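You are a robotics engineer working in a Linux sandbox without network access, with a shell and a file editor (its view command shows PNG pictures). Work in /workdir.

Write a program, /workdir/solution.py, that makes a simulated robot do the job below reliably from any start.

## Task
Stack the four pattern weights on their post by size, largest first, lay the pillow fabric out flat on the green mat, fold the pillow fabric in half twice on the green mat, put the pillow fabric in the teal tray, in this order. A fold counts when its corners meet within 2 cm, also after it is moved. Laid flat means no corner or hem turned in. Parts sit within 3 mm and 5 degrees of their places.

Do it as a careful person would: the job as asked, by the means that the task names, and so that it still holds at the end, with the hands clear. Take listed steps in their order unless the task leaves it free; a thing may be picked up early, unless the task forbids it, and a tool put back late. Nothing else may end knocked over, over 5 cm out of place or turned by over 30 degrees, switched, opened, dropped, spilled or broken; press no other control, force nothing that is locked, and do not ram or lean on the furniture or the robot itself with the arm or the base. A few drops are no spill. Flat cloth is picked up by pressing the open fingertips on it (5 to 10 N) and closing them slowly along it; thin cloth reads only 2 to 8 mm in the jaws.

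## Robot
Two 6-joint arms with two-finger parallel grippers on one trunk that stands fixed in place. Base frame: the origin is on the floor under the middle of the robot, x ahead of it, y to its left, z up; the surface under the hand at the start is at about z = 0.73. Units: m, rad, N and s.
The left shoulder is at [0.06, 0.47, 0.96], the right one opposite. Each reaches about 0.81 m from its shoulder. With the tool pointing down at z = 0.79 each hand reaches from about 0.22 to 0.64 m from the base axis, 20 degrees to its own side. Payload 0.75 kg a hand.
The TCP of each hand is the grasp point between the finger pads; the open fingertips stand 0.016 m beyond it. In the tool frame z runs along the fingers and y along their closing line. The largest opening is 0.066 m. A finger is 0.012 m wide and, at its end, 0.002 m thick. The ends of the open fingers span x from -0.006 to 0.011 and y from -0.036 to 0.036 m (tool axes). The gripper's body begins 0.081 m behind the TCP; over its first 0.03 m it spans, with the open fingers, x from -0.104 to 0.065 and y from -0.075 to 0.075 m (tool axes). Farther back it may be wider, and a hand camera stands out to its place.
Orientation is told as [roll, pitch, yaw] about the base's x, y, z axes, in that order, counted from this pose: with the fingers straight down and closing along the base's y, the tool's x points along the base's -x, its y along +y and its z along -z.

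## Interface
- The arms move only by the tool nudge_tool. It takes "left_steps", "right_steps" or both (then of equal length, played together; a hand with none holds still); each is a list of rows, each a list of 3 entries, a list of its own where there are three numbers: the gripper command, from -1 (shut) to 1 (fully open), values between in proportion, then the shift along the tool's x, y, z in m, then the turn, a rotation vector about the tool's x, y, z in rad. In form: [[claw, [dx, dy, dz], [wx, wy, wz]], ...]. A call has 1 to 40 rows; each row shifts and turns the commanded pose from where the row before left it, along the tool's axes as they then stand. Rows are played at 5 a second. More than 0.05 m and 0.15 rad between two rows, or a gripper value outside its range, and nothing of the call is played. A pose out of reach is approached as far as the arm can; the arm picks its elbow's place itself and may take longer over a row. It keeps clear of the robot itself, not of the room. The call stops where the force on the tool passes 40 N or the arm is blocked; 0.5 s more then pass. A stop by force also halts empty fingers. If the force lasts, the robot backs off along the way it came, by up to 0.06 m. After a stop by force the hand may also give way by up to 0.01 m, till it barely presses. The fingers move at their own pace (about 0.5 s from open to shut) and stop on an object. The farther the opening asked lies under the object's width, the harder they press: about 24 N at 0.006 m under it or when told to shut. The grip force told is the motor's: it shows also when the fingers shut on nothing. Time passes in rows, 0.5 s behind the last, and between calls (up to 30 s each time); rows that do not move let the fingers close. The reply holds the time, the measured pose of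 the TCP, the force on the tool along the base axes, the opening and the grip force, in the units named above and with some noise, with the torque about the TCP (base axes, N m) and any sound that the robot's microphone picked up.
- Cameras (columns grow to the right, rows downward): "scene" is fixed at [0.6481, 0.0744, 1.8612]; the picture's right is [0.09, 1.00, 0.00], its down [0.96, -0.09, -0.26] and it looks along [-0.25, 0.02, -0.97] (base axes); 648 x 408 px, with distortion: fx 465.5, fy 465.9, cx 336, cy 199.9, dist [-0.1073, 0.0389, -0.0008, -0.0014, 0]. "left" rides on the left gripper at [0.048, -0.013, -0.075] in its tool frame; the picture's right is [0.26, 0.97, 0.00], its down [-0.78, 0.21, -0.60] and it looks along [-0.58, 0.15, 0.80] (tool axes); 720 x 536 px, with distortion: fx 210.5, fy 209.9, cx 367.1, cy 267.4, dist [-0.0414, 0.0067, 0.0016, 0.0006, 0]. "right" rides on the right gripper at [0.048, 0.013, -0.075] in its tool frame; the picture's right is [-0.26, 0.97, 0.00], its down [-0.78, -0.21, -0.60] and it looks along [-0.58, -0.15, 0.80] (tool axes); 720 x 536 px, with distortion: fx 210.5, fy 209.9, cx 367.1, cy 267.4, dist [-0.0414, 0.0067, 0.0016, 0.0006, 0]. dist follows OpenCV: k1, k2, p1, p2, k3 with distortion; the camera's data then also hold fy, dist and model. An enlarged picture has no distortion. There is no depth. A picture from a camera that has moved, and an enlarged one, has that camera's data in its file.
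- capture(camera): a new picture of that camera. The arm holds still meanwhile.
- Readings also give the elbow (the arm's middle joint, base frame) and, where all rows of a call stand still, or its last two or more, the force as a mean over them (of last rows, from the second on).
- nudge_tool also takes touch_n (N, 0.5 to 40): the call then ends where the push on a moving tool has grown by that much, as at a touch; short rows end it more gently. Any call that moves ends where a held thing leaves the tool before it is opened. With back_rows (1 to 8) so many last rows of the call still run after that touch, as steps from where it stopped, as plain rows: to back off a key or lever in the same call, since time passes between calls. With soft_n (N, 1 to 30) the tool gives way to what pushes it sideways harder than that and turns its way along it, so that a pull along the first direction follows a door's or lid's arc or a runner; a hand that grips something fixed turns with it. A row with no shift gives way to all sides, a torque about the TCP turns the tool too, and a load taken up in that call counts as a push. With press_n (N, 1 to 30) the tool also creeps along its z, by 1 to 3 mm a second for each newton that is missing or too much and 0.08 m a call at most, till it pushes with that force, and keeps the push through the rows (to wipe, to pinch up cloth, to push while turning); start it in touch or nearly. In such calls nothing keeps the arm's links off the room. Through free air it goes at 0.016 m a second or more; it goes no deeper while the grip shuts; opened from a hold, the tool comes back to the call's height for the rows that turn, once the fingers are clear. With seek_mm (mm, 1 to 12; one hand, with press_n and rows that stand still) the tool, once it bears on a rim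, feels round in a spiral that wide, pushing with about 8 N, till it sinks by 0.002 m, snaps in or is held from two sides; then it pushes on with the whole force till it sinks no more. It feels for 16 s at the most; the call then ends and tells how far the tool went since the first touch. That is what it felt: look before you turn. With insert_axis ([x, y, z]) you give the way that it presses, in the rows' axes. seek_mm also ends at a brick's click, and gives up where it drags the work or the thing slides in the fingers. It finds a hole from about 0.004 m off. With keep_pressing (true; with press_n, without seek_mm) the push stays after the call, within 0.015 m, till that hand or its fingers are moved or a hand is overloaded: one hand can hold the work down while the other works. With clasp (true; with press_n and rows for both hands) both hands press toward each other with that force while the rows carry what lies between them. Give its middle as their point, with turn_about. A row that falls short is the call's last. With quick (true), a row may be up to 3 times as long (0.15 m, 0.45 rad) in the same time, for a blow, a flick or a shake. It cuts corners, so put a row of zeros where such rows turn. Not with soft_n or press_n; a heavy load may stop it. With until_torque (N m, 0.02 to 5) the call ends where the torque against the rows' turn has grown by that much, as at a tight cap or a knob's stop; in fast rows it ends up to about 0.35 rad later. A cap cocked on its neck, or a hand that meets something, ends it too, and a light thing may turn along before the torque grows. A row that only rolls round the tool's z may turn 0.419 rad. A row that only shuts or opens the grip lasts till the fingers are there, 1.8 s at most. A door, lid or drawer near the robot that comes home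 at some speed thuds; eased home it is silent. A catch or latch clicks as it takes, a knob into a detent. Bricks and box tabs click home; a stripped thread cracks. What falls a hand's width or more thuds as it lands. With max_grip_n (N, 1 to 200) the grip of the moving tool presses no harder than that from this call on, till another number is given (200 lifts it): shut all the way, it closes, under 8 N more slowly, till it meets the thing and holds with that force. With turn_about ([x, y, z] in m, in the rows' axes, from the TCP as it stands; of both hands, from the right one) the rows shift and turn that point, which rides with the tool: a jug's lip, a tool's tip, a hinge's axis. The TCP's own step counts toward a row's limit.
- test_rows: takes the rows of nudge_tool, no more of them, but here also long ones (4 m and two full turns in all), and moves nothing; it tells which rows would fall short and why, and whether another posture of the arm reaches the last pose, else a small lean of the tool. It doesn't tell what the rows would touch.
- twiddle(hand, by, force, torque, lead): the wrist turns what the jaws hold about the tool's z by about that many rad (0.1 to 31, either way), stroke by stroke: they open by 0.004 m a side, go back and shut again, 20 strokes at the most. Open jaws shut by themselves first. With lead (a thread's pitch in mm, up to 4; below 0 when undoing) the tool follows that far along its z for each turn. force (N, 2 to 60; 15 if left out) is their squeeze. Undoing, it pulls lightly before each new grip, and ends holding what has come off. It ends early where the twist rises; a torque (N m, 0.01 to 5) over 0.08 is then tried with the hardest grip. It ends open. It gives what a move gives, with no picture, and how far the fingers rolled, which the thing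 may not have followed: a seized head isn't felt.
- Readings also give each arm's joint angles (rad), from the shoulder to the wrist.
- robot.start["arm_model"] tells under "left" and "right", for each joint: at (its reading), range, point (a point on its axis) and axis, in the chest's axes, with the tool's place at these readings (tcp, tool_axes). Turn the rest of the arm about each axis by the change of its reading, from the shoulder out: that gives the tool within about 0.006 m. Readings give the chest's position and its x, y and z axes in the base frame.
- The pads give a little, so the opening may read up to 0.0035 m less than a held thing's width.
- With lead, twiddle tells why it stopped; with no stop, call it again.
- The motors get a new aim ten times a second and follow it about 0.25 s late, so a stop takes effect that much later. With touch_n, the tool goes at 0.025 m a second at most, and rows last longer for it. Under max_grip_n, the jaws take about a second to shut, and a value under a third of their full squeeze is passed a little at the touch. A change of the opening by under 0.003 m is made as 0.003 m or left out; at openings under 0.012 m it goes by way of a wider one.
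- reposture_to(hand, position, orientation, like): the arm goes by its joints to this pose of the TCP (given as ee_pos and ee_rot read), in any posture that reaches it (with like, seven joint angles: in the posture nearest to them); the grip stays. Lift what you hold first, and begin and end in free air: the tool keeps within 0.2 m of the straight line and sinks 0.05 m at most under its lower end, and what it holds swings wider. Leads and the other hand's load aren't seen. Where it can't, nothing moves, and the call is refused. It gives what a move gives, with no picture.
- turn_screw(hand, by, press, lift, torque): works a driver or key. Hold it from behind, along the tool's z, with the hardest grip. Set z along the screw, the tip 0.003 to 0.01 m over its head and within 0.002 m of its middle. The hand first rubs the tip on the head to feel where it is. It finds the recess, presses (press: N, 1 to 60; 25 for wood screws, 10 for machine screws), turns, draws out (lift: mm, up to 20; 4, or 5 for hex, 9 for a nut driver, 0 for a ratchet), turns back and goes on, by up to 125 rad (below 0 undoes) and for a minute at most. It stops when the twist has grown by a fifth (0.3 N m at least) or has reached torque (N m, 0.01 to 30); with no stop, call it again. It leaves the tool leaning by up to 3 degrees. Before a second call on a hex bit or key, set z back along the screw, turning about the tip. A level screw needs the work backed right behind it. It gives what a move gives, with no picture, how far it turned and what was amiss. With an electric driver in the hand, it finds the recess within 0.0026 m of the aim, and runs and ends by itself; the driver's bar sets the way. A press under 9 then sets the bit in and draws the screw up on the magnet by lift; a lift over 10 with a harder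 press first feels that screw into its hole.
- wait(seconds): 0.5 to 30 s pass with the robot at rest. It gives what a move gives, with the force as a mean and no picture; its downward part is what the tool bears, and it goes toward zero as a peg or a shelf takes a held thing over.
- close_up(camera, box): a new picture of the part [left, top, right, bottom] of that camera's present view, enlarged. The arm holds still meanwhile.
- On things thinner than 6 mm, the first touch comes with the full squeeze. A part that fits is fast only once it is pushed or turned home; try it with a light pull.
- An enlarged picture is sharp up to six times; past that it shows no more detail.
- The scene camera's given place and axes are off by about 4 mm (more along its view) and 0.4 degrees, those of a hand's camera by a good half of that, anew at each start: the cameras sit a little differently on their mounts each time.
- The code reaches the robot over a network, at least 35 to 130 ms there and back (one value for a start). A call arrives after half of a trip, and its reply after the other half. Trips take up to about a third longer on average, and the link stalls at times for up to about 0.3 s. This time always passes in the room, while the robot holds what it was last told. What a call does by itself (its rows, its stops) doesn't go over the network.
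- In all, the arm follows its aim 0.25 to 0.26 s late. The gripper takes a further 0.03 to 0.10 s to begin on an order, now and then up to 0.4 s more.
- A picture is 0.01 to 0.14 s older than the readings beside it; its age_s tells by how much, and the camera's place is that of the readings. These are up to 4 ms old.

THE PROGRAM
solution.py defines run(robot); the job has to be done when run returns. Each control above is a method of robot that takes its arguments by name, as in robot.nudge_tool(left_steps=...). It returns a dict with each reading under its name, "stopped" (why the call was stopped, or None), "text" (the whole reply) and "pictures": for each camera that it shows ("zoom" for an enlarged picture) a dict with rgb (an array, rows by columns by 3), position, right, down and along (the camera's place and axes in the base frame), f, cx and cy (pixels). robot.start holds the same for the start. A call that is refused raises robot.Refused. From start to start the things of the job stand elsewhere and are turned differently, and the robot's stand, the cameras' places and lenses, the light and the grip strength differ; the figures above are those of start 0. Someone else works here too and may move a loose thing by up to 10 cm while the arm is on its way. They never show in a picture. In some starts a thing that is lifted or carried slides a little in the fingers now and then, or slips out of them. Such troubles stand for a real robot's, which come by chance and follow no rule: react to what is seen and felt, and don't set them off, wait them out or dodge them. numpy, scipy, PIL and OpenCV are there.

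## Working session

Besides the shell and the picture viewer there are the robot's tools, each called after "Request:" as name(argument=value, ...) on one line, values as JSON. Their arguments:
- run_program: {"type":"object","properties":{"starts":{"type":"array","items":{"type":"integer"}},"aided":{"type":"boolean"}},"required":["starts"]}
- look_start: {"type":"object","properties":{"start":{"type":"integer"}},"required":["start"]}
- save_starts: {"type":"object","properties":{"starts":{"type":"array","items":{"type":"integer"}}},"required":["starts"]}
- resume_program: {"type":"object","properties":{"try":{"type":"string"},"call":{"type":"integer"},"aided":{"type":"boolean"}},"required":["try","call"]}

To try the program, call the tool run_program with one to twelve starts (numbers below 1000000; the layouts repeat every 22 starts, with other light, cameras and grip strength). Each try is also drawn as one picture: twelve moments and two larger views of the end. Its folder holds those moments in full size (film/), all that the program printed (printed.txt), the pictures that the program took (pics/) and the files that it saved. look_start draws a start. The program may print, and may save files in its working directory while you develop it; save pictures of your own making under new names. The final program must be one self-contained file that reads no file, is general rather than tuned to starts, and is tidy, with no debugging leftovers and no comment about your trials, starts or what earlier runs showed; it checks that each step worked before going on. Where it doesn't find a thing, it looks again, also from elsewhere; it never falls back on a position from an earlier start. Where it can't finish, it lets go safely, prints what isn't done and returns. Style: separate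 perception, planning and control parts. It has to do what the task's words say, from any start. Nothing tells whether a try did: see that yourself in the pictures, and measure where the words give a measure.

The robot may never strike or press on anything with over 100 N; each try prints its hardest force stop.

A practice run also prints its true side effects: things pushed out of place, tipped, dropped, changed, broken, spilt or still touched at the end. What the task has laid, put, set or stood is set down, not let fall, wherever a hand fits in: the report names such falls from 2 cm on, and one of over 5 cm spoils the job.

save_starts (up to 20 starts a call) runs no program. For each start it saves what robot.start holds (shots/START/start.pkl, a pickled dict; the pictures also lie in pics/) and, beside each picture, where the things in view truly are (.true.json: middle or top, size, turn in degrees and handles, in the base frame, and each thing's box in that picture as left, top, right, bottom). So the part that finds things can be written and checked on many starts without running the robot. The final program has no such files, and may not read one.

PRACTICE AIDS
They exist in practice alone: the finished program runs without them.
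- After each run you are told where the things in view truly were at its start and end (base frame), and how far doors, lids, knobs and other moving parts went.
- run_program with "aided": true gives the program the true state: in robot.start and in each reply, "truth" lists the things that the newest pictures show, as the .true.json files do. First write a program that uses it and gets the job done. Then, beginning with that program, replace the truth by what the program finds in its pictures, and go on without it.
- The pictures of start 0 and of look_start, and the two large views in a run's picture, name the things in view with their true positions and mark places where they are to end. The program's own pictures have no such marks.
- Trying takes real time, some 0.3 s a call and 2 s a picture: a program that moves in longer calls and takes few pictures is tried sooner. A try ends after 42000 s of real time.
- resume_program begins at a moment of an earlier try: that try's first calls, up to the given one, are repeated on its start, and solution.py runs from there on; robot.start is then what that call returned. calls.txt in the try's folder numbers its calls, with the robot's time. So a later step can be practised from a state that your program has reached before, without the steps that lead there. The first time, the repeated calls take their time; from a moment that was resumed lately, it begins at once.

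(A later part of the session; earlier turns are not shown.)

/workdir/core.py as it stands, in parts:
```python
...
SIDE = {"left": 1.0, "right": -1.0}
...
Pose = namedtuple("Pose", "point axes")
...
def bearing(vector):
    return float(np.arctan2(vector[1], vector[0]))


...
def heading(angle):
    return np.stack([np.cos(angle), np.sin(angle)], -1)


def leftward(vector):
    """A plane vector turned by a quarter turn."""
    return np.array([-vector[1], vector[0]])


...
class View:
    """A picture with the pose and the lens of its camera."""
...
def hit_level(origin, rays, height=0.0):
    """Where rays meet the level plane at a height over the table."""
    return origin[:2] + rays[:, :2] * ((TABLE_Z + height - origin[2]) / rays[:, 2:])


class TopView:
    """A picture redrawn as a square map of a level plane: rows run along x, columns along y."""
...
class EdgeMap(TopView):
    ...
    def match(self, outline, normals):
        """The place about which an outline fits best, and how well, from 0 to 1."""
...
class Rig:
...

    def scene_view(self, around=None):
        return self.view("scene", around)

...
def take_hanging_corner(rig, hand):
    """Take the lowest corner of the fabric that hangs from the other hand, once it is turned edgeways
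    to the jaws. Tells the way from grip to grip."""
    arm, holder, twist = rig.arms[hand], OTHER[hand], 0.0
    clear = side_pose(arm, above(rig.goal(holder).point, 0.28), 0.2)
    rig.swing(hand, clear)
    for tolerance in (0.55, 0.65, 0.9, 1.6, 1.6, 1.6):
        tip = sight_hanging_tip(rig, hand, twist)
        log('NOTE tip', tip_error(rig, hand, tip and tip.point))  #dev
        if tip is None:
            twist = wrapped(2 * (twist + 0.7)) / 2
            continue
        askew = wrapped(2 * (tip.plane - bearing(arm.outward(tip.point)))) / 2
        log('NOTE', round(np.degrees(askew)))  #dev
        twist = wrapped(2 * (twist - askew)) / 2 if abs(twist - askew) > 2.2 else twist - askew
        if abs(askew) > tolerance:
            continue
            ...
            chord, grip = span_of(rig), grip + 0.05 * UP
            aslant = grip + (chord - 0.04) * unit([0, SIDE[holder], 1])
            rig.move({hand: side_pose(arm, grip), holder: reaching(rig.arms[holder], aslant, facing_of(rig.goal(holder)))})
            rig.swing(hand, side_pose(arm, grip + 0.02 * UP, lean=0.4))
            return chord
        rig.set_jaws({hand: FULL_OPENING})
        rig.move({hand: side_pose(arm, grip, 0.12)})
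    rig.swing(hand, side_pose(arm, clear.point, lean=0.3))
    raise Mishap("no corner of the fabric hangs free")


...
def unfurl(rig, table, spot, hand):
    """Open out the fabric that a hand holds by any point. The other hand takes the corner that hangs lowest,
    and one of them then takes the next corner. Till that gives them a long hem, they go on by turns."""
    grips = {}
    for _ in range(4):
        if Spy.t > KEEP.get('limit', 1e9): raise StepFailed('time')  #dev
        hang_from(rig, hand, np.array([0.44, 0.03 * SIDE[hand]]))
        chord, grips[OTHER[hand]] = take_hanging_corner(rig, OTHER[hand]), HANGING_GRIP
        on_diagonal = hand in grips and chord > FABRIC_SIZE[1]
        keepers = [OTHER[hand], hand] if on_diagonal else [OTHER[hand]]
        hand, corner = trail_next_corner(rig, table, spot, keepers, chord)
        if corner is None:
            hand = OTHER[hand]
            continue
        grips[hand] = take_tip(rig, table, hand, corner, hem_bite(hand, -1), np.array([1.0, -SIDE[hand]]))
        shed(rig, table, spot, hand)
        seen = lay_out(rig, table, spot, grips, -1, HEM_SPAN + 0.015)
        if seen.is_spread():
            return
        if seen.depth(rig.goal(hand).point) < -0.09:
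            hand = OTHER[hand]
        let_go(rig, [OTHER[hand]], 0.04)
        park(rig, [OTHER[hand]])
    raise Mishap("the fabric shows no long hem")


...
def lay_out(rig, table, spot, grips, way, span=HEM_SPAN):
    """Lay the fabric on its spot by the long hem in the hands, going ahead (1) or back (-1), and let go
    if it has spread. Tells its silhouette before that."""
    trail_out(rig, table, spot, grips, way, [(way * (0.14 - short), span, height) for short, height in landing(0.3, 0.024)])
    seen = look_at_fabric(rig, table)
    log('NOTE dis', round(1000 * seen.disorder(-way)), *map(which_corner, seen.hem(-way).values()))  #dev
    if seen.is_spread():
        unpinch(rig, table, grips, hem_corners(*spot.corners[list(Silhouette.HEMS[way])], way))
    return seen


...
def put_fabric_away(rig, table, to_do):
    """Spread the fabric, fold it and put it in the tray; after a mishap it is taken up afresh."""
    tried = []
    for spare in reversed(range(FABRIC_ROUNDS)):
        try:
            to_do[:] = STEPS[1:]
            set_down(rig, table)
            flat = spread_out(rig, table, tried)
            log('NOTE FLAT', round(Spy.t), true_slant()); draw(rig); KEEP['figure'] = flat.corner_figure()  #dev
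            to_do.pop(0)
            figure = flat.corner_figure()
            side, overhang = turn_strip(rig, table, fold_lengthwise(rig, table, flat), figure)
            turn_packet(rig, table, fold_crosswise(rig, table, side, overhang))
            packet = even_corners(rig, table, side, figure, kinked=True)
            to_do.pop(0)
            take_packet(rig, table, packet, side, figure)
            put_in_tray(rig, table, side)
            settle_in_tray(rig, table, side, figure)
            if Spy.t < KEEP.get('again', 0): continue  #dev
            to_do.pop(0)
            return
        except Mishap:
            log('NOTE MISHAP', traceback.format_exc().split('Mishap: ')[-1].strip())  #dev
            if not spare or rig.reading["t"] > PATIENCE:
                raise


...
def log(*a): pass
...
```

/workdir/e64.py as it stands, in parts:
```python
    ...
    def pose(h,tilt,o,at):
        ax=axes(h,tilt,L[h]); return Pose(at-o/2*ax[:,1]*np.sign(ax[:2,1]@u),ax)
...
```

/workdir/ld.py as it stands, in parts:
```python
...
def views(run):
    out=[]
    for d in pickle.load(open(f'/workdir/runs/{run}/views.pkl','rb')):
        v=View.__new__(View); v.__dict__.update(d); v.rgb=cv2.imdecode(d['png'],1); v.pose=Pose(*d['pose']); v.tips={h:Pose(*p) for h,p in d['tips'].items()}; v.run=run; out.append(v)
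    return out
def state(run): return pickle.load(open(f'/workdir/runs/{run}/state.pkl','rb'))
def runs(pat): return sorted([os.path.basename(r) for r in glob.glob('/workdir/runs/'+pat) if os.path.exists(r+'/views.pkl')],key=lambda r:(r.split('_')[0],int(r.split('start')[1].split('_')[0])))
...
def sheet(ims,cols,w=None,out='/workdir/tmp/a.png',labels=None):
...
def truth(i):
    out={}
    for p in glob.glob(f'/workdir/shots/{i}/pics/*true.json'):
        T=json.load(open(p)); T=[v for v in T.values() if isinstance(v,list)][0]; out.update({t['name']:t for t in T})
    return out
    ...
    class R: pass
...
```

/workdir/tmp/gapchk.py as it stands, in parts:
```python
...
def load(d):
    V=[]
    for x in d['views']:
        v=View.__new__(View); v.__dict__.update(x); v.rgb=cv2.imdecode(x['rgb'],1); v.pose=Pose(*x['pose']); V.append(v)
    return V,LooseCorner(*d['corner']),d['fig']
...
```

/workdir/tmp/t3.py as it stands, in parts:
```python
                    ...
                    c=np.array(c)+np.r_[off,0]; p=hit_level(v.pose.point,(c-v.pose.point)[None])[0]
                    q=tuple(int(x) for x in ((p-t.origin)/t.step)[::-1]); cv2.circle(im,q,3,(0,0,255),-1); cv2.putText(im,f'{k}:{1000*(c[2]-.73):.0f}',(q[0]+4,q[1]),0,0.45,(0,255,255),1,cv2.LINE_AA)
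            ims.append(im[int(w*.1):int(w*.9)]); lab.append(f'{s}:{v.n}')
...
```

View /workdir/tmp/a.png

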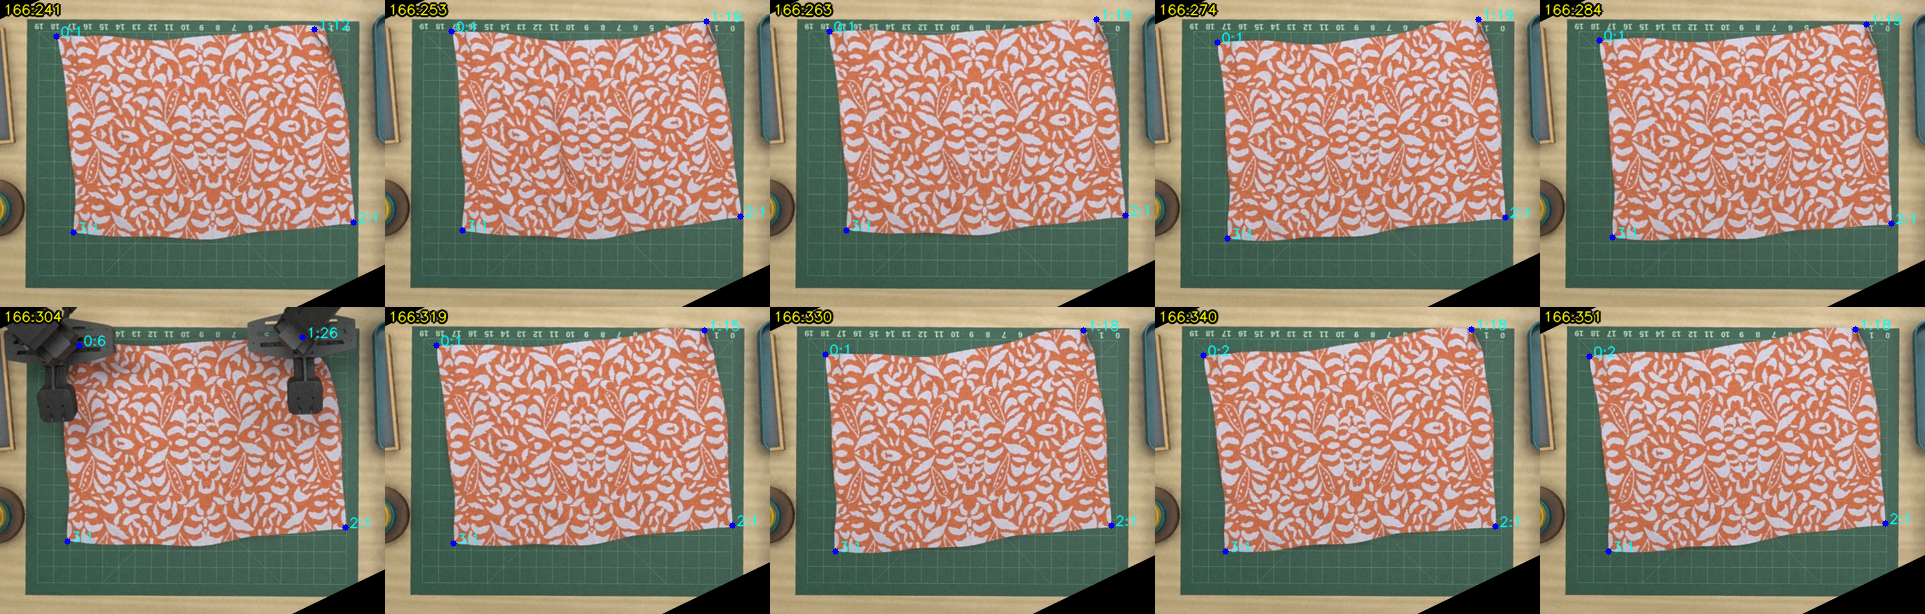

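```bash
cd /workdir && cat > tmp/tr.py <<'EOF'
import sys,re; sys.path.insert(0,'/workdir')
from ld import *
ss=lambda v:'['+','.join(f'{x:3.0f}' for x in np.ravel(v))+']'
for r in sum((runs(p+'_*') for p in sys.argv[1:]),[]):
    L=open(f'runs/{r}/log.txt').read().splitlines(); num=lambda l:int(l[1:].split()[0])
    F=[num(l) for l in L if re.search(r'NOTE in -?\d',l)]
    if not F: continue
    V=pickle.load(open(f'runs/{r}/views.pkl','rb')); T=lambda n:[v for v in V if v['n']<=n][-1]['truth']['pillow fabric']
    last=-99
    for n in F:
        if n-last<20: last=n; continue
        last=n
        p=[l for l in L if 'PINCHED' in l and num(l)<n][-1]; g=[num(l) for l in L if 'NOTE gap' in l and num(l)<num(p)]
        if not g: continue
        side=[l.split()[4] for l in L if re.search('NOTE (right|left) 0',l) and num(l)<n][-1]
        f0=max(num(l) for l in L if 'NOTE near' in l and num(l)<n); tries=sum('PINCHED' in l and g0<num(l)<n for g0 in [min(num(l) for l in L if 'NOTE gap' in l and num(l)>f0)] for l in L)
        C0=1000*np.array(T(f0)['own_corners']); k=np.argsort(C0[:,0]); c0,c3=sorted(k[:2],key=lambda i:C0[i,0]); c1,c2=sorted(k[2:],key=lambda i:abs(i-c0)==2)
        out=[]
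        for m in (g[-1],num(p),n):
            f=T(m); C=1000*np.array(f['own_corners']); d=1000*np.array(f['centre'][:2])-C[:,:2].mean(0); a=heading(bearing(d)+SIDE[side]*0.62); R=np.array([a,-SIDE[side]*leftward(a)])
            out.append('0'+ss(R@(C[c0]-C[c2])[:2])+'3'+ss(R@(C[c3]-C[c2])[:2])+'1'+ss(R@(C[c1]-C[c2])[:2]))
        print(r[:3],r.split('start')[1],g[-1],side[0],tries,p.split()[-1],*out,sep=' ')
EOF
python3 tmp/tr.py 149 150 151 152 154
```

```text
149 35 298 r 1 0.004 0[ 13, 71]3[  2, -3]1[  7, 10] 0[ 13, 71]3[  2, -3]1[  7, 10] 0[  7, 21]3[  5,  5]1[  6,  9]
149 37 380 r 1 0.0037 0[ -2,  2]3[ -2, -4]1[  6,  4] 0[ -2,  2]3[ -2, -4]1[  6,  4] 0[ -4, 12]3[ -1,  1]1[  5,  4]
149 38 360 r 1 0.0034 0[ -1, -1]3[  1,-12]1[  5,  5] 0[ -1, -1]3[  1,-12]1[  5,  5] 0[ -9, 15]3[  2, -5]1[  5,  3]
149 42 286 r 2 0.0035 0[ 10,-12]3[  8,-19]1[  8,  8] 0[  6,  0]3[  8,-14]1[  8,  8] 0[  1, 13]3[  6, -9]1[  5,  8]
149 44 438 r 1 0.0037 0[  0,  3]3[  6, -3]1[ 10,  7] 0[  0,  3]3[  6, -3]1[ 10,  7] 0[ -3, 14]3[  6,  4]1[ 10,  9]
150 45 253 r 1 0.0037 0[ -6,  4]3[  2,  2]1[  4,  7] 0[ -6,  4]3[  2,  2]1[  4,  7] 0[ -6, 10]3[  2, 10]1[  3,  1]
150 47 265 r 1 0.0037 0[ -2,  7]3[  1,  6]1[  7,  5] 0[ -2,  7]3[  1,  6]1[  7,  5] 0[ -3, 12]3[ -1, 12]1[  7,  3]
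150 49 285 r 1 0.0036 0[ -4, 10]3[  3,  4]1[  8,  6] 0[ -4, 10]3[  3,  4]1[  8,  6] 0[ -2, 13]3[  5,  9]1[  6,  3]
150 51 222 r 1 0.0052 0[ 10,  8]3[ 11,  7]1[  8,  8] 0[ 10,  8]3[ 11,  7]1[  8,  8] 0[ -8, 49]3[  8, 19]1[  8,  3]
150 54 269 r 2 0.0034 0[  7, -2]3[  4, -6]1[  9,  7] 0[  6,  1]3[  4, -3]1[  9,  7] 0[  9, 20]3[ 10, 13]1[  8, -1]
150 56 271 r 1 0.0042 0[ -1,  5]3[ -4,  6]1[  9,  5] 0[ -1,  5]3[ -4,  6]1[  9,  5] 0[ -4, 12]3[ -3,  9]1[  8,  2]
152 69 505 r 1 0.004 0[  3,  9]3[  4,  2]1[  7,  6] 0[  3,  9]3[  4,  2]1[  7,  6] 0[  2, 14]3[  4,  6]1[  7,  2]
152 75 315 r 1 0.0039 0[  7, -7]3[  6, -7]1[  8,  6] 0[  7, -7]3[  6, -7]1[  8,  6] 0[  7,  2]3[  8,  2]1[  7,  6]
152 78 423 r 2 0.0034 0[-15,  6]3[-13, 16]1[  7,  8] 0[-15,  6]3[-13, 16]1[  7,  8] 0[-15, 18]3[-13, 20]1[  5, -0]
152 79 312 r 1 0.0038 0[ -8,  3]3[ -4,  5]1[  8,  9] 0[ -8,  3]3[ -4,  5]1[  8,  9] 0[ -8,  7]3[ -4,  8]1[  8,  8]
154 91 323 r 1 0.0035 0[  4,-13]3[ -2, -7]1[  7,  3] 0[  4,-13]3[ -2, -7]1[  7,  3] 0[  1,  2]3[ -0, -1]1[  5,  2]
154 92 330 r 1 0.0045 0[ -5,  8]3[ -4, 14]1[  7, 11] 0[ -5,  8]3[ -4, 14]1[  7, 11] 0[-12, 20]3[-10, 19]1[  7,  4]
154 92 1030 l 1 0.0045 0[ -2, 11]3[  5,  6]1[  1, 11] 0[ -2, 11]3[  5,  6]1[  1, 11] 0[ -2,  9]3[  3,  4]1[  1,  4]
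154 94 369 r 2 0.0038 0[  3, -3]3[  2, -3]1[  7,  7] 0[  3, -3]3[  2, -3]1[  7,  7] 0[ -4, 10]3[ -1,  9]1[  5,  7]
154 95 327 r 1 0.004 0[ 84,144]3[  1, 15]1[ 11,  6] 0[ 84,144]3[  1, 15]1[ 11,  6] 0[ -6, 11]3[ -4,  9]1[  7,  3]
154 96 558 r 4 0.0044 0[ -5,  8]3[ -3,  9]1[ 22, -6] 0[ -5,  8]3[ -3,  9]1[ 22, -6] 0[ -9, 34]3[ -8, 28]1[ 22, -8]
154 99 372 r 2 0.004 0[ -5,  7]3[ -5,  6]1[  9,  6] 0[ -5,  7]3[ -5,  6]1[  9,  6] 0[-13, 37]3[-12, 37]1[  6,  1]
154 174 367 r 2 0.0041 0[ -5,  7]3[ -2,  4]1[  6,  6] 0[ -5,  7]3[ -2,  4]1[  6,  6] 0[ -8, 31]3[ -6, 30]1[  5,  0]
```

```bash
cd /workdir && sed -i 's/bearing(d)+SIDE\[side\]\*0.62/bearing(d)-SIDE[side]*0.62/; s/(g\[-1\],num(p),n)/(g[-1],num(p)+1,n)/' tmp/tr.py && python3 tmp/tr.py 149 150 151 152 154; grep -n "PINCHED left 0.00\(41\|78\)" -A3 -B8 runs/154_start174/log.txt | cut -c1-220 | sed -n 1,30p
```

```text
149 35 298 r 1 0.004 0[ 72, 11]3[ -2, -3]1[ 12, -3] 0[ 76, 12]3[  3, -4]1[ 12, -3] 0[ 22,  0]3[  6, -3]1[ 10, -2]
149 37 380 r 1 0.0037 0[  1,  2]3[ -4,  1]1[  6, -5] 0[  1,  3]3[ -4,  2]1[  7, -4] 0[ 10,  8]3[  1,  1]1[  5, -4]
149 38 360 r 1 0.0034 0[ -1,  1]3[-11, -5]1[  7, -3] 0[  0,  1]3[-10, -5]1[  8, -3] 0[ 11, 13]3[ -4, -4]1[  5, -3]
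149 42 286 r 2 0.0035 0[ -8,-13]3[-15,-14]1[ 11, -5] 0[  7, -2]3[-12,-13]1[ 10, -5] 0[ 12,  4]3[ -6, -9]1[  9, -2]
149 44 438 r 1 0.0037 0[  3,  1]3[ -1, -7]1[ 10, -7] 0[  3,  2]3[ -1, -6]1[ 11, -6] 0[ 12,  7]3[  6, -4]1[ 12, -6]
150 45 253 r 1 0.0037 0[  2,  7]3[  3, -1]1[  8, -2] 0[  2,  7]3[  3, -1]1[  8, -2] 0[  8,  9]3[ 10,  1]1[  2, -3]
150 47 265 r 1 0.0037 0[  6,  4]3[  6,  1]1[  7, -5] 0[  6,  5]3[  5,  2]1[  6, -4] 0[ 10,  7]3[ 11,  5]1[  6, -5]
150 49 285 r 1 0.0036 0[  8,  7]3[  5, -2]1[  8, -6] 0[  7,  7]3[  4, -1]1[  8, -6] 0[ 12,  6]3[ 10, -2]1[  5, -5]
150 51 222 r 1 0.0052 0[ 10, -7]3[ 10, -8]1[ 10, -5] 0[ 20,  4]3[ 10, -7]1[ 10, -4] 0[ 44, 24]3[ 20, -1]1[  5, -6]
150 54 269 r 2 0.0034 0[  0, -7]3[ -4, -6]1[  9, -7] 0[ 16, -4]3[  7, -7]1[  9, -6] 0[ 22, -2]3[ 16, -5]1[  2, -8]
150 56 271 r 1 0.0042 0[  4,  3]3[  5,  6]1[  7, -7] 0[  4,  3]3[  5,  5]1[  8, -8] 0[ 10,  8]3[  8,  5]1[  4, -7]
152 69 505 r 1 0.004 0[ 10, -0]3[  4, -3]1[  9, -5] 0[  9, -1]3[  3, -3]1[  9, -6] 0[ 14,  2]3[  7, -1]1[  4, -6]
152 75 315 r 1 0.0039 0[ -5, -9]3[ -5, -8]1[  8, -6] 0[ -3, -9]3[ -4, -8]1[  8, -6] 0[  4, -6]3[  4, -7]1[  8, -5]
152 78 423 r 2 0.0034 0[  1, 16]3[ 11, 17]1[ 10, -4] 0[  4, 18]3[ 11, 19]1[ 11, -3] 0[ 12, 20]3[ 15, 19]1[  1, -5]
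152 79 312 r 1 0.0038 0[  0,  8]3[  3,  6]1[ 11, -5] 0[  2,  9]3[  2,  6]1[ 11, -5] 0[  4, 10]3[  6,  6]1[ 10, -5]
154 91 323 r 1 0.0035 0[-11, -8]3[ -7, -0]1[  5, -6] 0[ -8, -6]3[ -6, -1]1[  6, -6] 0[  2,  0]3[ -1, -0]1[  3, -4]
154 92 330 r 1 0.0045 0[  6,  8]3[ 11,  9]1[ 13, -3] 0[  6,  9]3[ 10,  8]1[ 13, -3] 0[ 15, 18]3[ 15, 16]1[  6, -5]
154 92 1030 l 1 0.0045 0[ 10,  5]3[  7, -2]1[ 11,  3] 0[ 11,  4]3[  7, -3]1[ 12,  2] 0[  8,  4]3[  5, -2]1[  4,  0]
154 94 369 r 2 0.0038 0[ -2, -4]3[ -2, -3]1[  9, -5] 0[ -3, -1]3[ -2, -2]1[  9, -4] 0[  8,  7]3[  9,  4]1[  8, -2]
154 95 327 r 1 0.004 0[163,-32]3[ 14,  4]1[  9, -9] 0[163,-29]3[ 15,  5]1[ 10, -8] 0[  9,  9]3[  7,  7]1[  5, -5]
154 96 558 r 4 0.0044 0[  6,  7]3[  7,  6]1[  2,-23] 0[ 14, 12]3[  6,  7]1[  1,-22] 0[ 30, 19]3[ 24, 16]1[ -1,-24]
154 99 372 r 2 0.004 0[  5,  7]3[  4,  6]1[  9, -7] 0[ 14, 12]3[ 12, 10]1[ 10, -6] 0[ 30, 24]3[ 31, 23]1[  3, -5]
154 174 367 r 2 0.0041 0[  5,  7]3[  3,  3]1[  7, -4] 0[ 13,  8]3[ 11,  6]1[  7, -4] 0[ 26, 17]3[ 26, 15]1[  2, -5]
277-[301 417s 861r]    fabric [[0.339, -0.109, 0.739], [0.346, -0.101, 0.731], [0.342, -0.11, 0.731], [0.342, -0.111, 0.733]] open 0.28 top 0.756 {}
278-[301 417s 861r]    seen 0.0364 Rectangle(middle=array([0.3941, 0.0029]), size=array([0.1736, 0.2235]), yaw=np.float64(0.13944332273600907))
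279-[301 417s 861r] NOTE FOLD[13,[-3,-1,9],[4,7,1],[0,-2,1],[0,-3,3]]
280-[301 417s 861r] NOTE size [19,6] 1.078
281-[305 424s 868r] NOTE ruck [0.83, 1.0, -3.0, 0.05]
282-[305 424s 868r] NOTE fit 0.94 [12.  -0.2 -0.2  0.3]
283-[305 424s 868r] NOTE gap 11 [2,-2,11] true 13 [[3,-3,9],[9,5,1],[1,0,1],[0,0,3]]
284-[309 433s 876r]    left [0.3845 0.096  0.7319] err [ 2.7 -4.5  8.5] [-0.8 -0.8  0.2] F [-1.6, 0.3, 16.1] o 0.0392 q [ 0.86  0.82  1.38 -0.06  0.94  0.94]
285:[311 436s 899r] PINCHED left 0.0078
286-[313 438s 908r]    left [0.3896 0.0768 0.7322] err [ 5.1 -1.5  4.8] [-0.4 -0.5  0.3] F [-3.0, 4.3, 10.1] o 0.0041 q [ 0.88  0.87  1.27 -0.06  1.    0.96]
287-[317 444s 925r] post [ 0.5444 -0.4097] 0.82 ('off', [2.2, 1.9], 0.772)
288-[317 444s 925r] teal tray [0.3678 0.3591] 0.85 ('off', [-2.3, -1.4], 0.75)
--
329-[363 504s 1034r]    fabric [[0.351, -0.131, 0.736], [0.361, -0.126, 0.731], [0.359, -0.134, 0.732], [0.355, -0.132, 0.733]] open 0.27 top 0.756 {}
330-[363 504s 1034r]    seen 0.0362 Rectangle(middle=array([ 0.3959, -0.0137]), size=array([0.1736, 0.2227]), yaw=np.float64(0.24894008144910645))
331-[363 504s 1034r] NOTE FOLD[12,[-6,0,6],[4,5,1],[2,-3,2],[-2,-1,3]]
332-[363 504s 1034r] NOTE size [19,5] 1.073
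333-[367 511s 1038r] NOTE ruck [0.82, 1.0, -2.0, 0.05]
334-[367 511s 1038r] NOTE fit 0.94 [13.  -0.2 -0.3  0.3]
335-[367 511s 1038r] NOTE gap 12 [5,-8,9] true 12 [[5,-8,6],[7,3,1],[0,-1,2],[3,-5,3]]
336-[371 520s 1045r]    left [0.377  0.0686 0.732 ] err [ 3.4 -2.7  9.1] [-1.  -0.8  0. ] F [-1.9, 3.4, 17.4] o 0.047 q [ 0.91  0.86  1.29 -0.06  0.99  1.09]
337:[373 524s 1064r] PINCHED left 0.0041
338-[375 524s 1067r] post [ 0.5443 -0.4098] 0.82 ('off', [2.1, 1.8], 0.772)
339-[375 524s 1067r] teal tray [0.3709 0.3594] 0.67 ('off', [0.7, -1.0], 0.75)
340-[375 524s 1067r] basket [0.6188 0.3401] 0.64 ('off', [-2.3, -1.3], 0.76)
--
702-[856 1228s 2682r]    GAPS [430, 245, 429, 311, 514, 507]
703-[856 1228s 2682r] NOTE ooox 6 15
704-[856 1228s 2683r] NOTE relay -1
705-[858 1234s 2686r] closer [ 0. -0.  0.] 0.0
```

```bash
cd /workdir && python3 - <<'EOF'
import glob,os,re,time
rows=[]
for d in glob.glob('runs/*'):
    f=d+'/log.txt'
    if not os.path.exists(f): continue
    L=open(f).read().splitlines()
    if not L or 'resumed' not in L[0]: continue
    m=re.match(r'\[(\d+) (\d+)s (\d+)r',L[-1])
    if m: rows.append((os.path.getmtime(f),d,int(m[3]),L[0][:70]))
rows.sort()
for (t0,*_),(t,d,r,l) in list(zip(rows,rows[1:]))[-45:]: print(d,'dur',r,'gap',int(t-t0),l)
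EOF
```

```text
runs/100_start7 dur 329 gap 355 [0 0s 86r] resumed 098_start7 156 [-1.9    -0.0001 -0.0002 -0.0006  0.
runs/101_start7 dur 271 gap 728 [0 0s 45r] resumed 100_start7 170 [-2.      0.0006 -0.0012  0.0001  0.
runs/102_start7 dur 237 gap 541 [0 0s 1r] resumed 069_start7 134 [-1.9     0.0004 -0.0011  0.0002  0.0
runs/103_start7 dur 174 gap 411 [0 0s 1r] resumed 069_start7 134 [-1.9     0.0004 -0.0011  0.0002  0.0
runs/104_start7 dur 47 gap 2162 [0 0s 0r] resumed 098_start7 156 [-1.9    -0.0001 -0.0002 -0.0006  0.0
runs/105_start7 dur 258 gap 411 [0 0s 126r] resumed 102_start7 155 [-0.3     0.      0.0002  0.0001 -0
runs/106_start7 dur 110 gap 218 [0 0s 2r] resumed 102_start7 155 [-0.3    -0.0001  0.0002  0.     -0.0
runs/107_start7 dur 134 gap 275 [0 0s 0r] resumed 098_start7 156 [-1.9    -0.0001 -0.0002 -0.0006  0.0
runs/108_start7 dur 125 gap 200 [0 0s 1r] resumed 100_start7 170 [-2.      0.0006 -0.0012  0.0001  0.0
runs/109_start7 dur 95 gap 413 [0 0s 0r] resumed 069_start7 134 [-1.9     0.0004 -0.0011  0.0002  0.0
runs/110_start7 dur 163 gap 216 [0 0s 74r] resumed 109_start7 160 [-0.3    -0.0003  0.      0.0001 -0.
runs/111_start7 dur 105 gap 147 [0 0s 1r] resumed 069_start7 134 [-1.9     0.0004 -0.0011  0.0002  0.0
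runs/112_start7 dur 159 gap 261 [0 0s 2r] resumed 098_start7 156 [-1.9    -0.0001 -0.0002 -0.0006  0.0
runs/113_start7 dur 422 gap 638 [0 0s 1r] resumed 069_start7 134 [-1.9     0.0004 -0.0011  0.0002  0.0
runs/114_start7 dur 336 gap 545 [0 0s 152r] resumed 113_start7 166 [-1.8     0.0003 -0.0012  0.0001  0
runs/115_start7 dur 179 gap 265 [0 0s 1r] resumed 113_start7 166 [-1.8     0.0003 -0.0012  0.0001  0.0
runs/116_start7 dur 95 gap 210 [0 0s 0r] resumed 113_start7 166 [-1.8     0.0003 -0.0012  0.0001  0.0
runs/117_start7 dur 150 gap 242 [0 0s 0r] resumed 113_start7 166 [-1.8     0.0003 -0.0012  0.0001  0.0
runs/118_start7 dur 227 gap 285 [0 0s 126r] resumed 117_start7 203 [-1.8     0.0001 -0.0006  0.0004  0
runs/119_start7 dur 253 gap 313 [0 0s 59r] resumed 118_start7 234 [-0.1     0.0001 -0.0001  0.      0.
runs/120_start7 dur 428 gap 667 [0 0s 0r] resumed 069_start7 134 [-1.9     0.0004 -0.0011  0.0002  0.0
runs/121_start7 dur 471 gap 673 [0 0s 350r] resumed 120_start7 207 [-1.8     0.0009 -0.0007  0.0003  0
runs/122_start7 dur 159 gap 316 [0 0s 1r] resumed 120_start7 207 [-1.8     0.0009 -0.0007  0.0003  0. 
runs/123_start7 dur 134 gap 216 [0 0s 1r] resumed 120_start7 207 [-1.8     0.0009 -0.0007  0.0003  0. 
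runs/124_start7 dur 206 gap 282 [0 0s 1r] resumed 120_start7 207 [-1.8     0.0009 -0.0007  0.0003  0. 
runs/125_start7 dur 112 gap 186 [0 0s 1r] resumed 120_start7 207 [-1.8     0.0009 -0.0007  0.0003  0. 
runs/126_start7 dur 207 gap 287 [0 0s 148r] resumed 120_start7 171 [-1.8     0.0001 -0.0003  0.0002  0
runs/127_start7 dur 65 gap 98 [0 0s 1r] resumed 120_start7 171 [-1.8     0.0001 -0.0003  0.0002  0.0
runs/128_start7 dur 502 gap 566 [0 0s 1r] resumed 120_start7 171 [-1.8     0.0001 -0.0003  0.0002  0.0
runs/129_start7 dur 122 gap 269 [0 0s 1r] resumed 120_start7 171 [-1.8     0.0001 -0.0003  0.0002  0.0
runs/130_start7 dur 320 gap 506 [0 0s 1r] resumed 120_start7 171 [-1.8     0.0001 -0.0003  0.0002  0.0
runs/131_start7 dur 301 gap 396 [0 0s 1r] resumed 120_start7 171 [-1.8     0.0001 -0.0003  0.0002  0.0
runs/132_start7 dur 309 gap 455 [0 0s 109r] resumed 130_start7 203 [-1.6     0.0002 -0.0002  0.0001  0
runs/137_start23 dur 500 gap 7284 [0 0s 358r] resumed 133_start23 105 [-1.7     0.0002 -0.0005  0.0003  
runs/138_start23 dur 141 gap 209 [0 0s 1r] resumed 133_start23 105 [-1.7     0.0002 -0.0005  0.0003  0.
runs/139_start23 dur 242 gap 266 [0 0s 0r] resumed 133_start23 105 [-1.7     0.0002 -0.0005  0.0003  0.
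runs/140_start22 dur 1648 gap 6284 [0 0s 1056r] resumed 133_start22 175 [-1.6     0.0001 -0.0009  0.0009 
runs/141_start22 dur 245 gap 742 [0 0s 0r] resumed 133_start22 175 [-1.6     0.0001 -0.0009  0.0009  0.
runs/142_start22 dur 591 gap 746 [0 0s 2r] resumed 133_start22 175 [-1.6     0.0001 -0.0009  0.0009  0.
runs/143_start22 dur 417 gap 505 [0 0s 1r] resumed 133_start22 175 [-1.6     0.0001 -0.0009  0.0009  0.
runs/144_start22 dur 315 gap 443 [0 0s 3r] resumed 133_start22 175 [-1.6     0.0001 -0.0009  0.0009  0.
runs/145_start22 dur 495 gap 615 [0 0s 1r] resumed 133_start22 175 [-1.6     0.0001 -0.0009  0.0009  0.
runs/146_start22 dur 617 gap 763 [0 0s 2r] resumed 133_start22 175 [-1.6     0.0001 -0.0009  0.0009  0.
runs/147_start22 dur 68 gap 426 [0 0s 2r] resumed 133_start22 175 [-1.6     0.0001 -0.0009  0.0009  0.
runs/148_start22 dur 418 gap 507 [0 0s 2r] resumed 133_start22 175 [-1.6     0.0001 -0.0009  0.0009  0.
```

```bash
cd /workdir && cat > tmp/cyc.py <<'EOF'
import sys,re; sys.path.insert(0,'/workdir')
from ld import *
# cyc.py NNN... : table of unfurl cycles
rows=[]
for r in sum((runs(p+'_*') for p in sys.argv[1:]),[]):
    L=open(f'runs/{r}/log.txt').read().splitlines(); num=lambda l:int(l[1:].split()[0]); flats=0; cyc=0
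    for i,l in enumerate(L):
        if 'NOTE FLAT' in l: flats+=1
        m=re.search(r'NOTE (\d+) l(\d):(\d+) r(\d):(\d+) ([lr]) (None|c(\d):(\d+))',l)
        if not m: continue
        cyc+=1; nxt=next((x for x in L[i+1:] if 'NOTE dis' in x or 'NOTE tip' in x or 'MISHAP' in x),'')
        d=re.search(r'dis (\d+) c(\d):(\d+) c(\d):(\d+)',nxt); after=next((x for x in L[L.index(nxt)+1:] if 'NOTE' in x),'') if d else ''
        spread=bool(d) and not ('NOTE tip' in after or 'no long hem' in after or 'FAILED' in after or 'hangs free' in after)
        rows.append((r,num(l),flats,cyc,int(m[1]),int(m[2]),int(m[3]),int(m[4]),int(m[5]),m[6],None if m[7]=='None' else (int(m[8]),int(m[9])),spread,d and int(d[1])))
pickle.dump(rows,open('tmp/cyc.pkl','wb'))
from collections import Counter
for name,sel in (('first cycle',lambda x:x[3]==1),('first round, later cycles',lambda x:x[3]>1 and x[2]==0),('later rounds',lambda x:x[2]>0)):
    R=[x for x in rows if sel(x)]; C=Counter()
    for x in R:
        diag=max(x[6],x[8])<50 and abs(x[5]-x[7])==2; keeper=(x[5],x[6]) if x[9]=='l' else (x[7],x[8])
        k='None' if x[10] is None else 'nocorner' if x[10][1]>20 else 'long' if {keeper[0],x[10][0]} in ({0,1},{2,3}) else 'other'
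        C[('diag' if diag else 'any', 'keeperbad' if keeper[1]>50 else k, 'SPREAD' if x[11] else '-')]+=1
    print(name,len(R),sum(x[11] for x in R)); [print('   ',k,v) for k,v in sorted(C.items())]
EOF
python3 tmp/cyc.py 150 151 152 154
```

```text
first cycle 47 37
    ('any', 'None', '-') 4
    ('any', 'long', '-') 1
    ('any', 'long', 'SPREAD') 31
    ('any', 'nocorner', '-') 5
    ('any', 'nocorner', 'SPREAD') 6
first round, later cycles 44 12
    ('any', 'None', '-') 4
    ('any', 'keeperbad', '-') 4
    ('any', 'keeperbad', 'SPREAD') 1
    ('any', 'long', '-') 2
    ('any', 'nocorner', '-') 1
    ('diag', 'None', '-') 9
    ('diag', 'long', '-') 10
    ('diag', 'long', 'SPREAD') 10
    ('diag', 'nocorner', '-') 1
    ('diag', 'nocorner', 'SPREAD') 1
    ('diag', 'other', '-') 1
later rounds 132 32
    ('any', 'None', '-') 22
    ('any', 'keeperbad', '-') 12
    ('any', 'long', '-') 3
    ('any', 'long', 'SPREAD') 3
    ('any', 'nocorner', '-') 12
    ('any', 'nocorner', 'SPREAD') 2
    ('any', 'other', '-') 5
    ('diag', 'None', '-') 23
    ('diag', 'long', '-') 14
    ('diag', 'long', 'SPREAD') 24
    ('diag', 'nocorner', '-') 9
    ('diag', 'nocorner', 'SPREAD') 3
```

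```bash
cd /workdir && cat > tmp/cycv.py <<'EOF'
import sys,re; sys.path.insert(0,'/workdir')
from ld import *
rows=pickle.load(open('tmp/cyc.pkl','rb')); sel=eval('lambda x,diag,long:'+sys.argv[1]); after=len(sys.argv)>3
R=[x for x in rows if sel(x,max(x[6],x[8])<50 and abs(x[5]-x[7])==2,x[10] is not None and x[10][1]<=20 and {x[5] if x[9]=='l' else x[7],x[10][0]} in ({0,1},{2,3}))]
a,b=map(int,sys.argv[2].split('-')); R=R[::-1][a:b]; ims=[];lab=[]; cache={}
for x in R:
    r,n=x[:2]
    if r not in cache: cache={r:(pickle.load(open(f'runs/{r}/views.pkl','rb')),state(r)['keep'],open(f'runs/{r}/log.txt').read().splitlines())}
    V,K,L=cache[r]
    for m in [n]+([next(int(l[1:].split()[0]) for l in L if 'NOTE dis' in l and int(l[1:].split()[0])>n)] if after else []):
        d=[v for v in V if v['n']<=m and v['kind']=='scene_view'][-1]; v=View.__new__(View); v.__dict__.update(d); v.rgb=cv2.imdecode(d['png'],1); v.pose=Pose(*d['pose'])
        t=TopView(v,np.array([0.46,K['mat'][0][1]/2]),0.28,0.56/320); im=t.rgb.copy()
        for k,c in enumerate(np.array(v.truth['pillow fabric']['own_corners'])+K['off']):
            p=hit_level(v.pose.point,(c-v.pose.point)[None])[0]; q=tuple(int(z) for z in ((p-t.origin)/t.step)[::-1]); cv2.circle(im,q,3,(0,0,255),-1); cv2.putText(im,f'{k}:{1000*(c[2]-.73):.0f}',(q[0]+4,q[1]),0,0.45,(0,255,255),1,cv2.LINE_AA)
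        ims.append(im); lab.append(f'{r[:3]} {r.split("start")[1]}:{m} {x[9]}')
sheet(ims,6,labels=lab)
EOF
python3 tmp/cycv.py "diag and x[10] is None" 0-18
```

```text
(no output)
```

View /workdir/tmp/a.png

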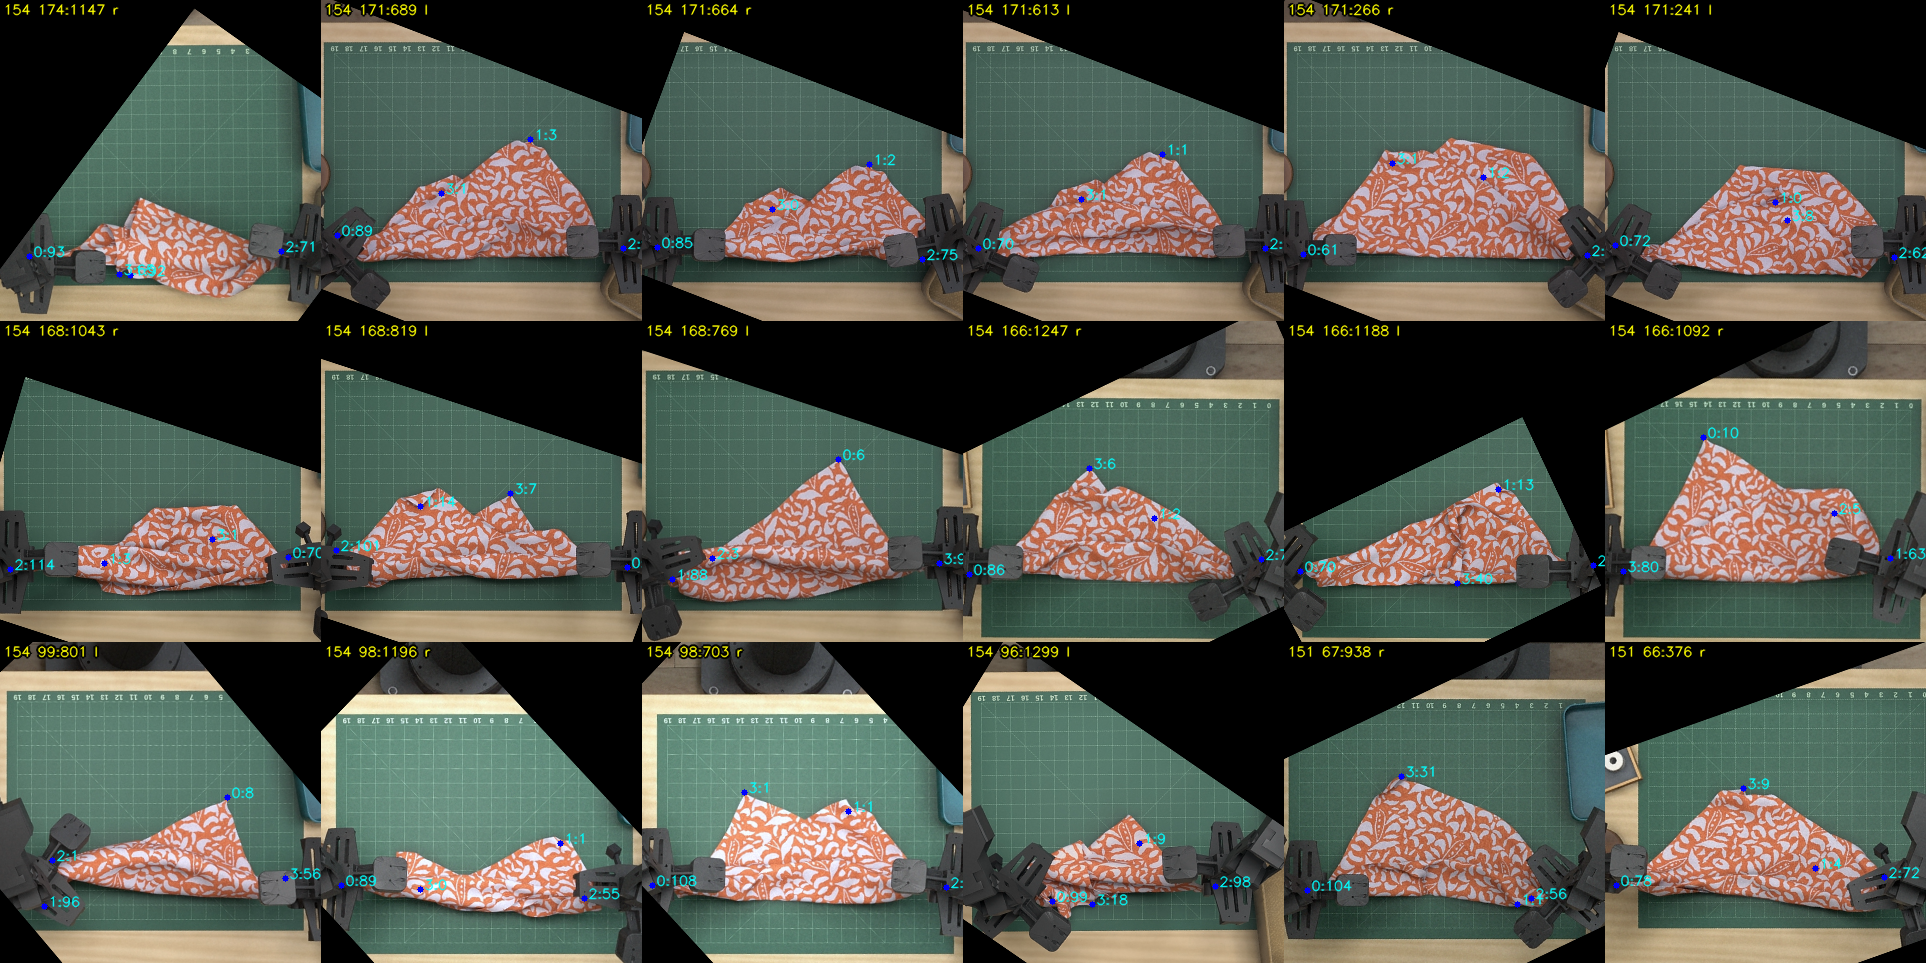

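```bash
cd /workdir && python3 tmp/cycv.py "long and not x[11] and (x[6] if x[9]=='l' else x[8])<50" 0-12 after
```

```text
(no output)
```

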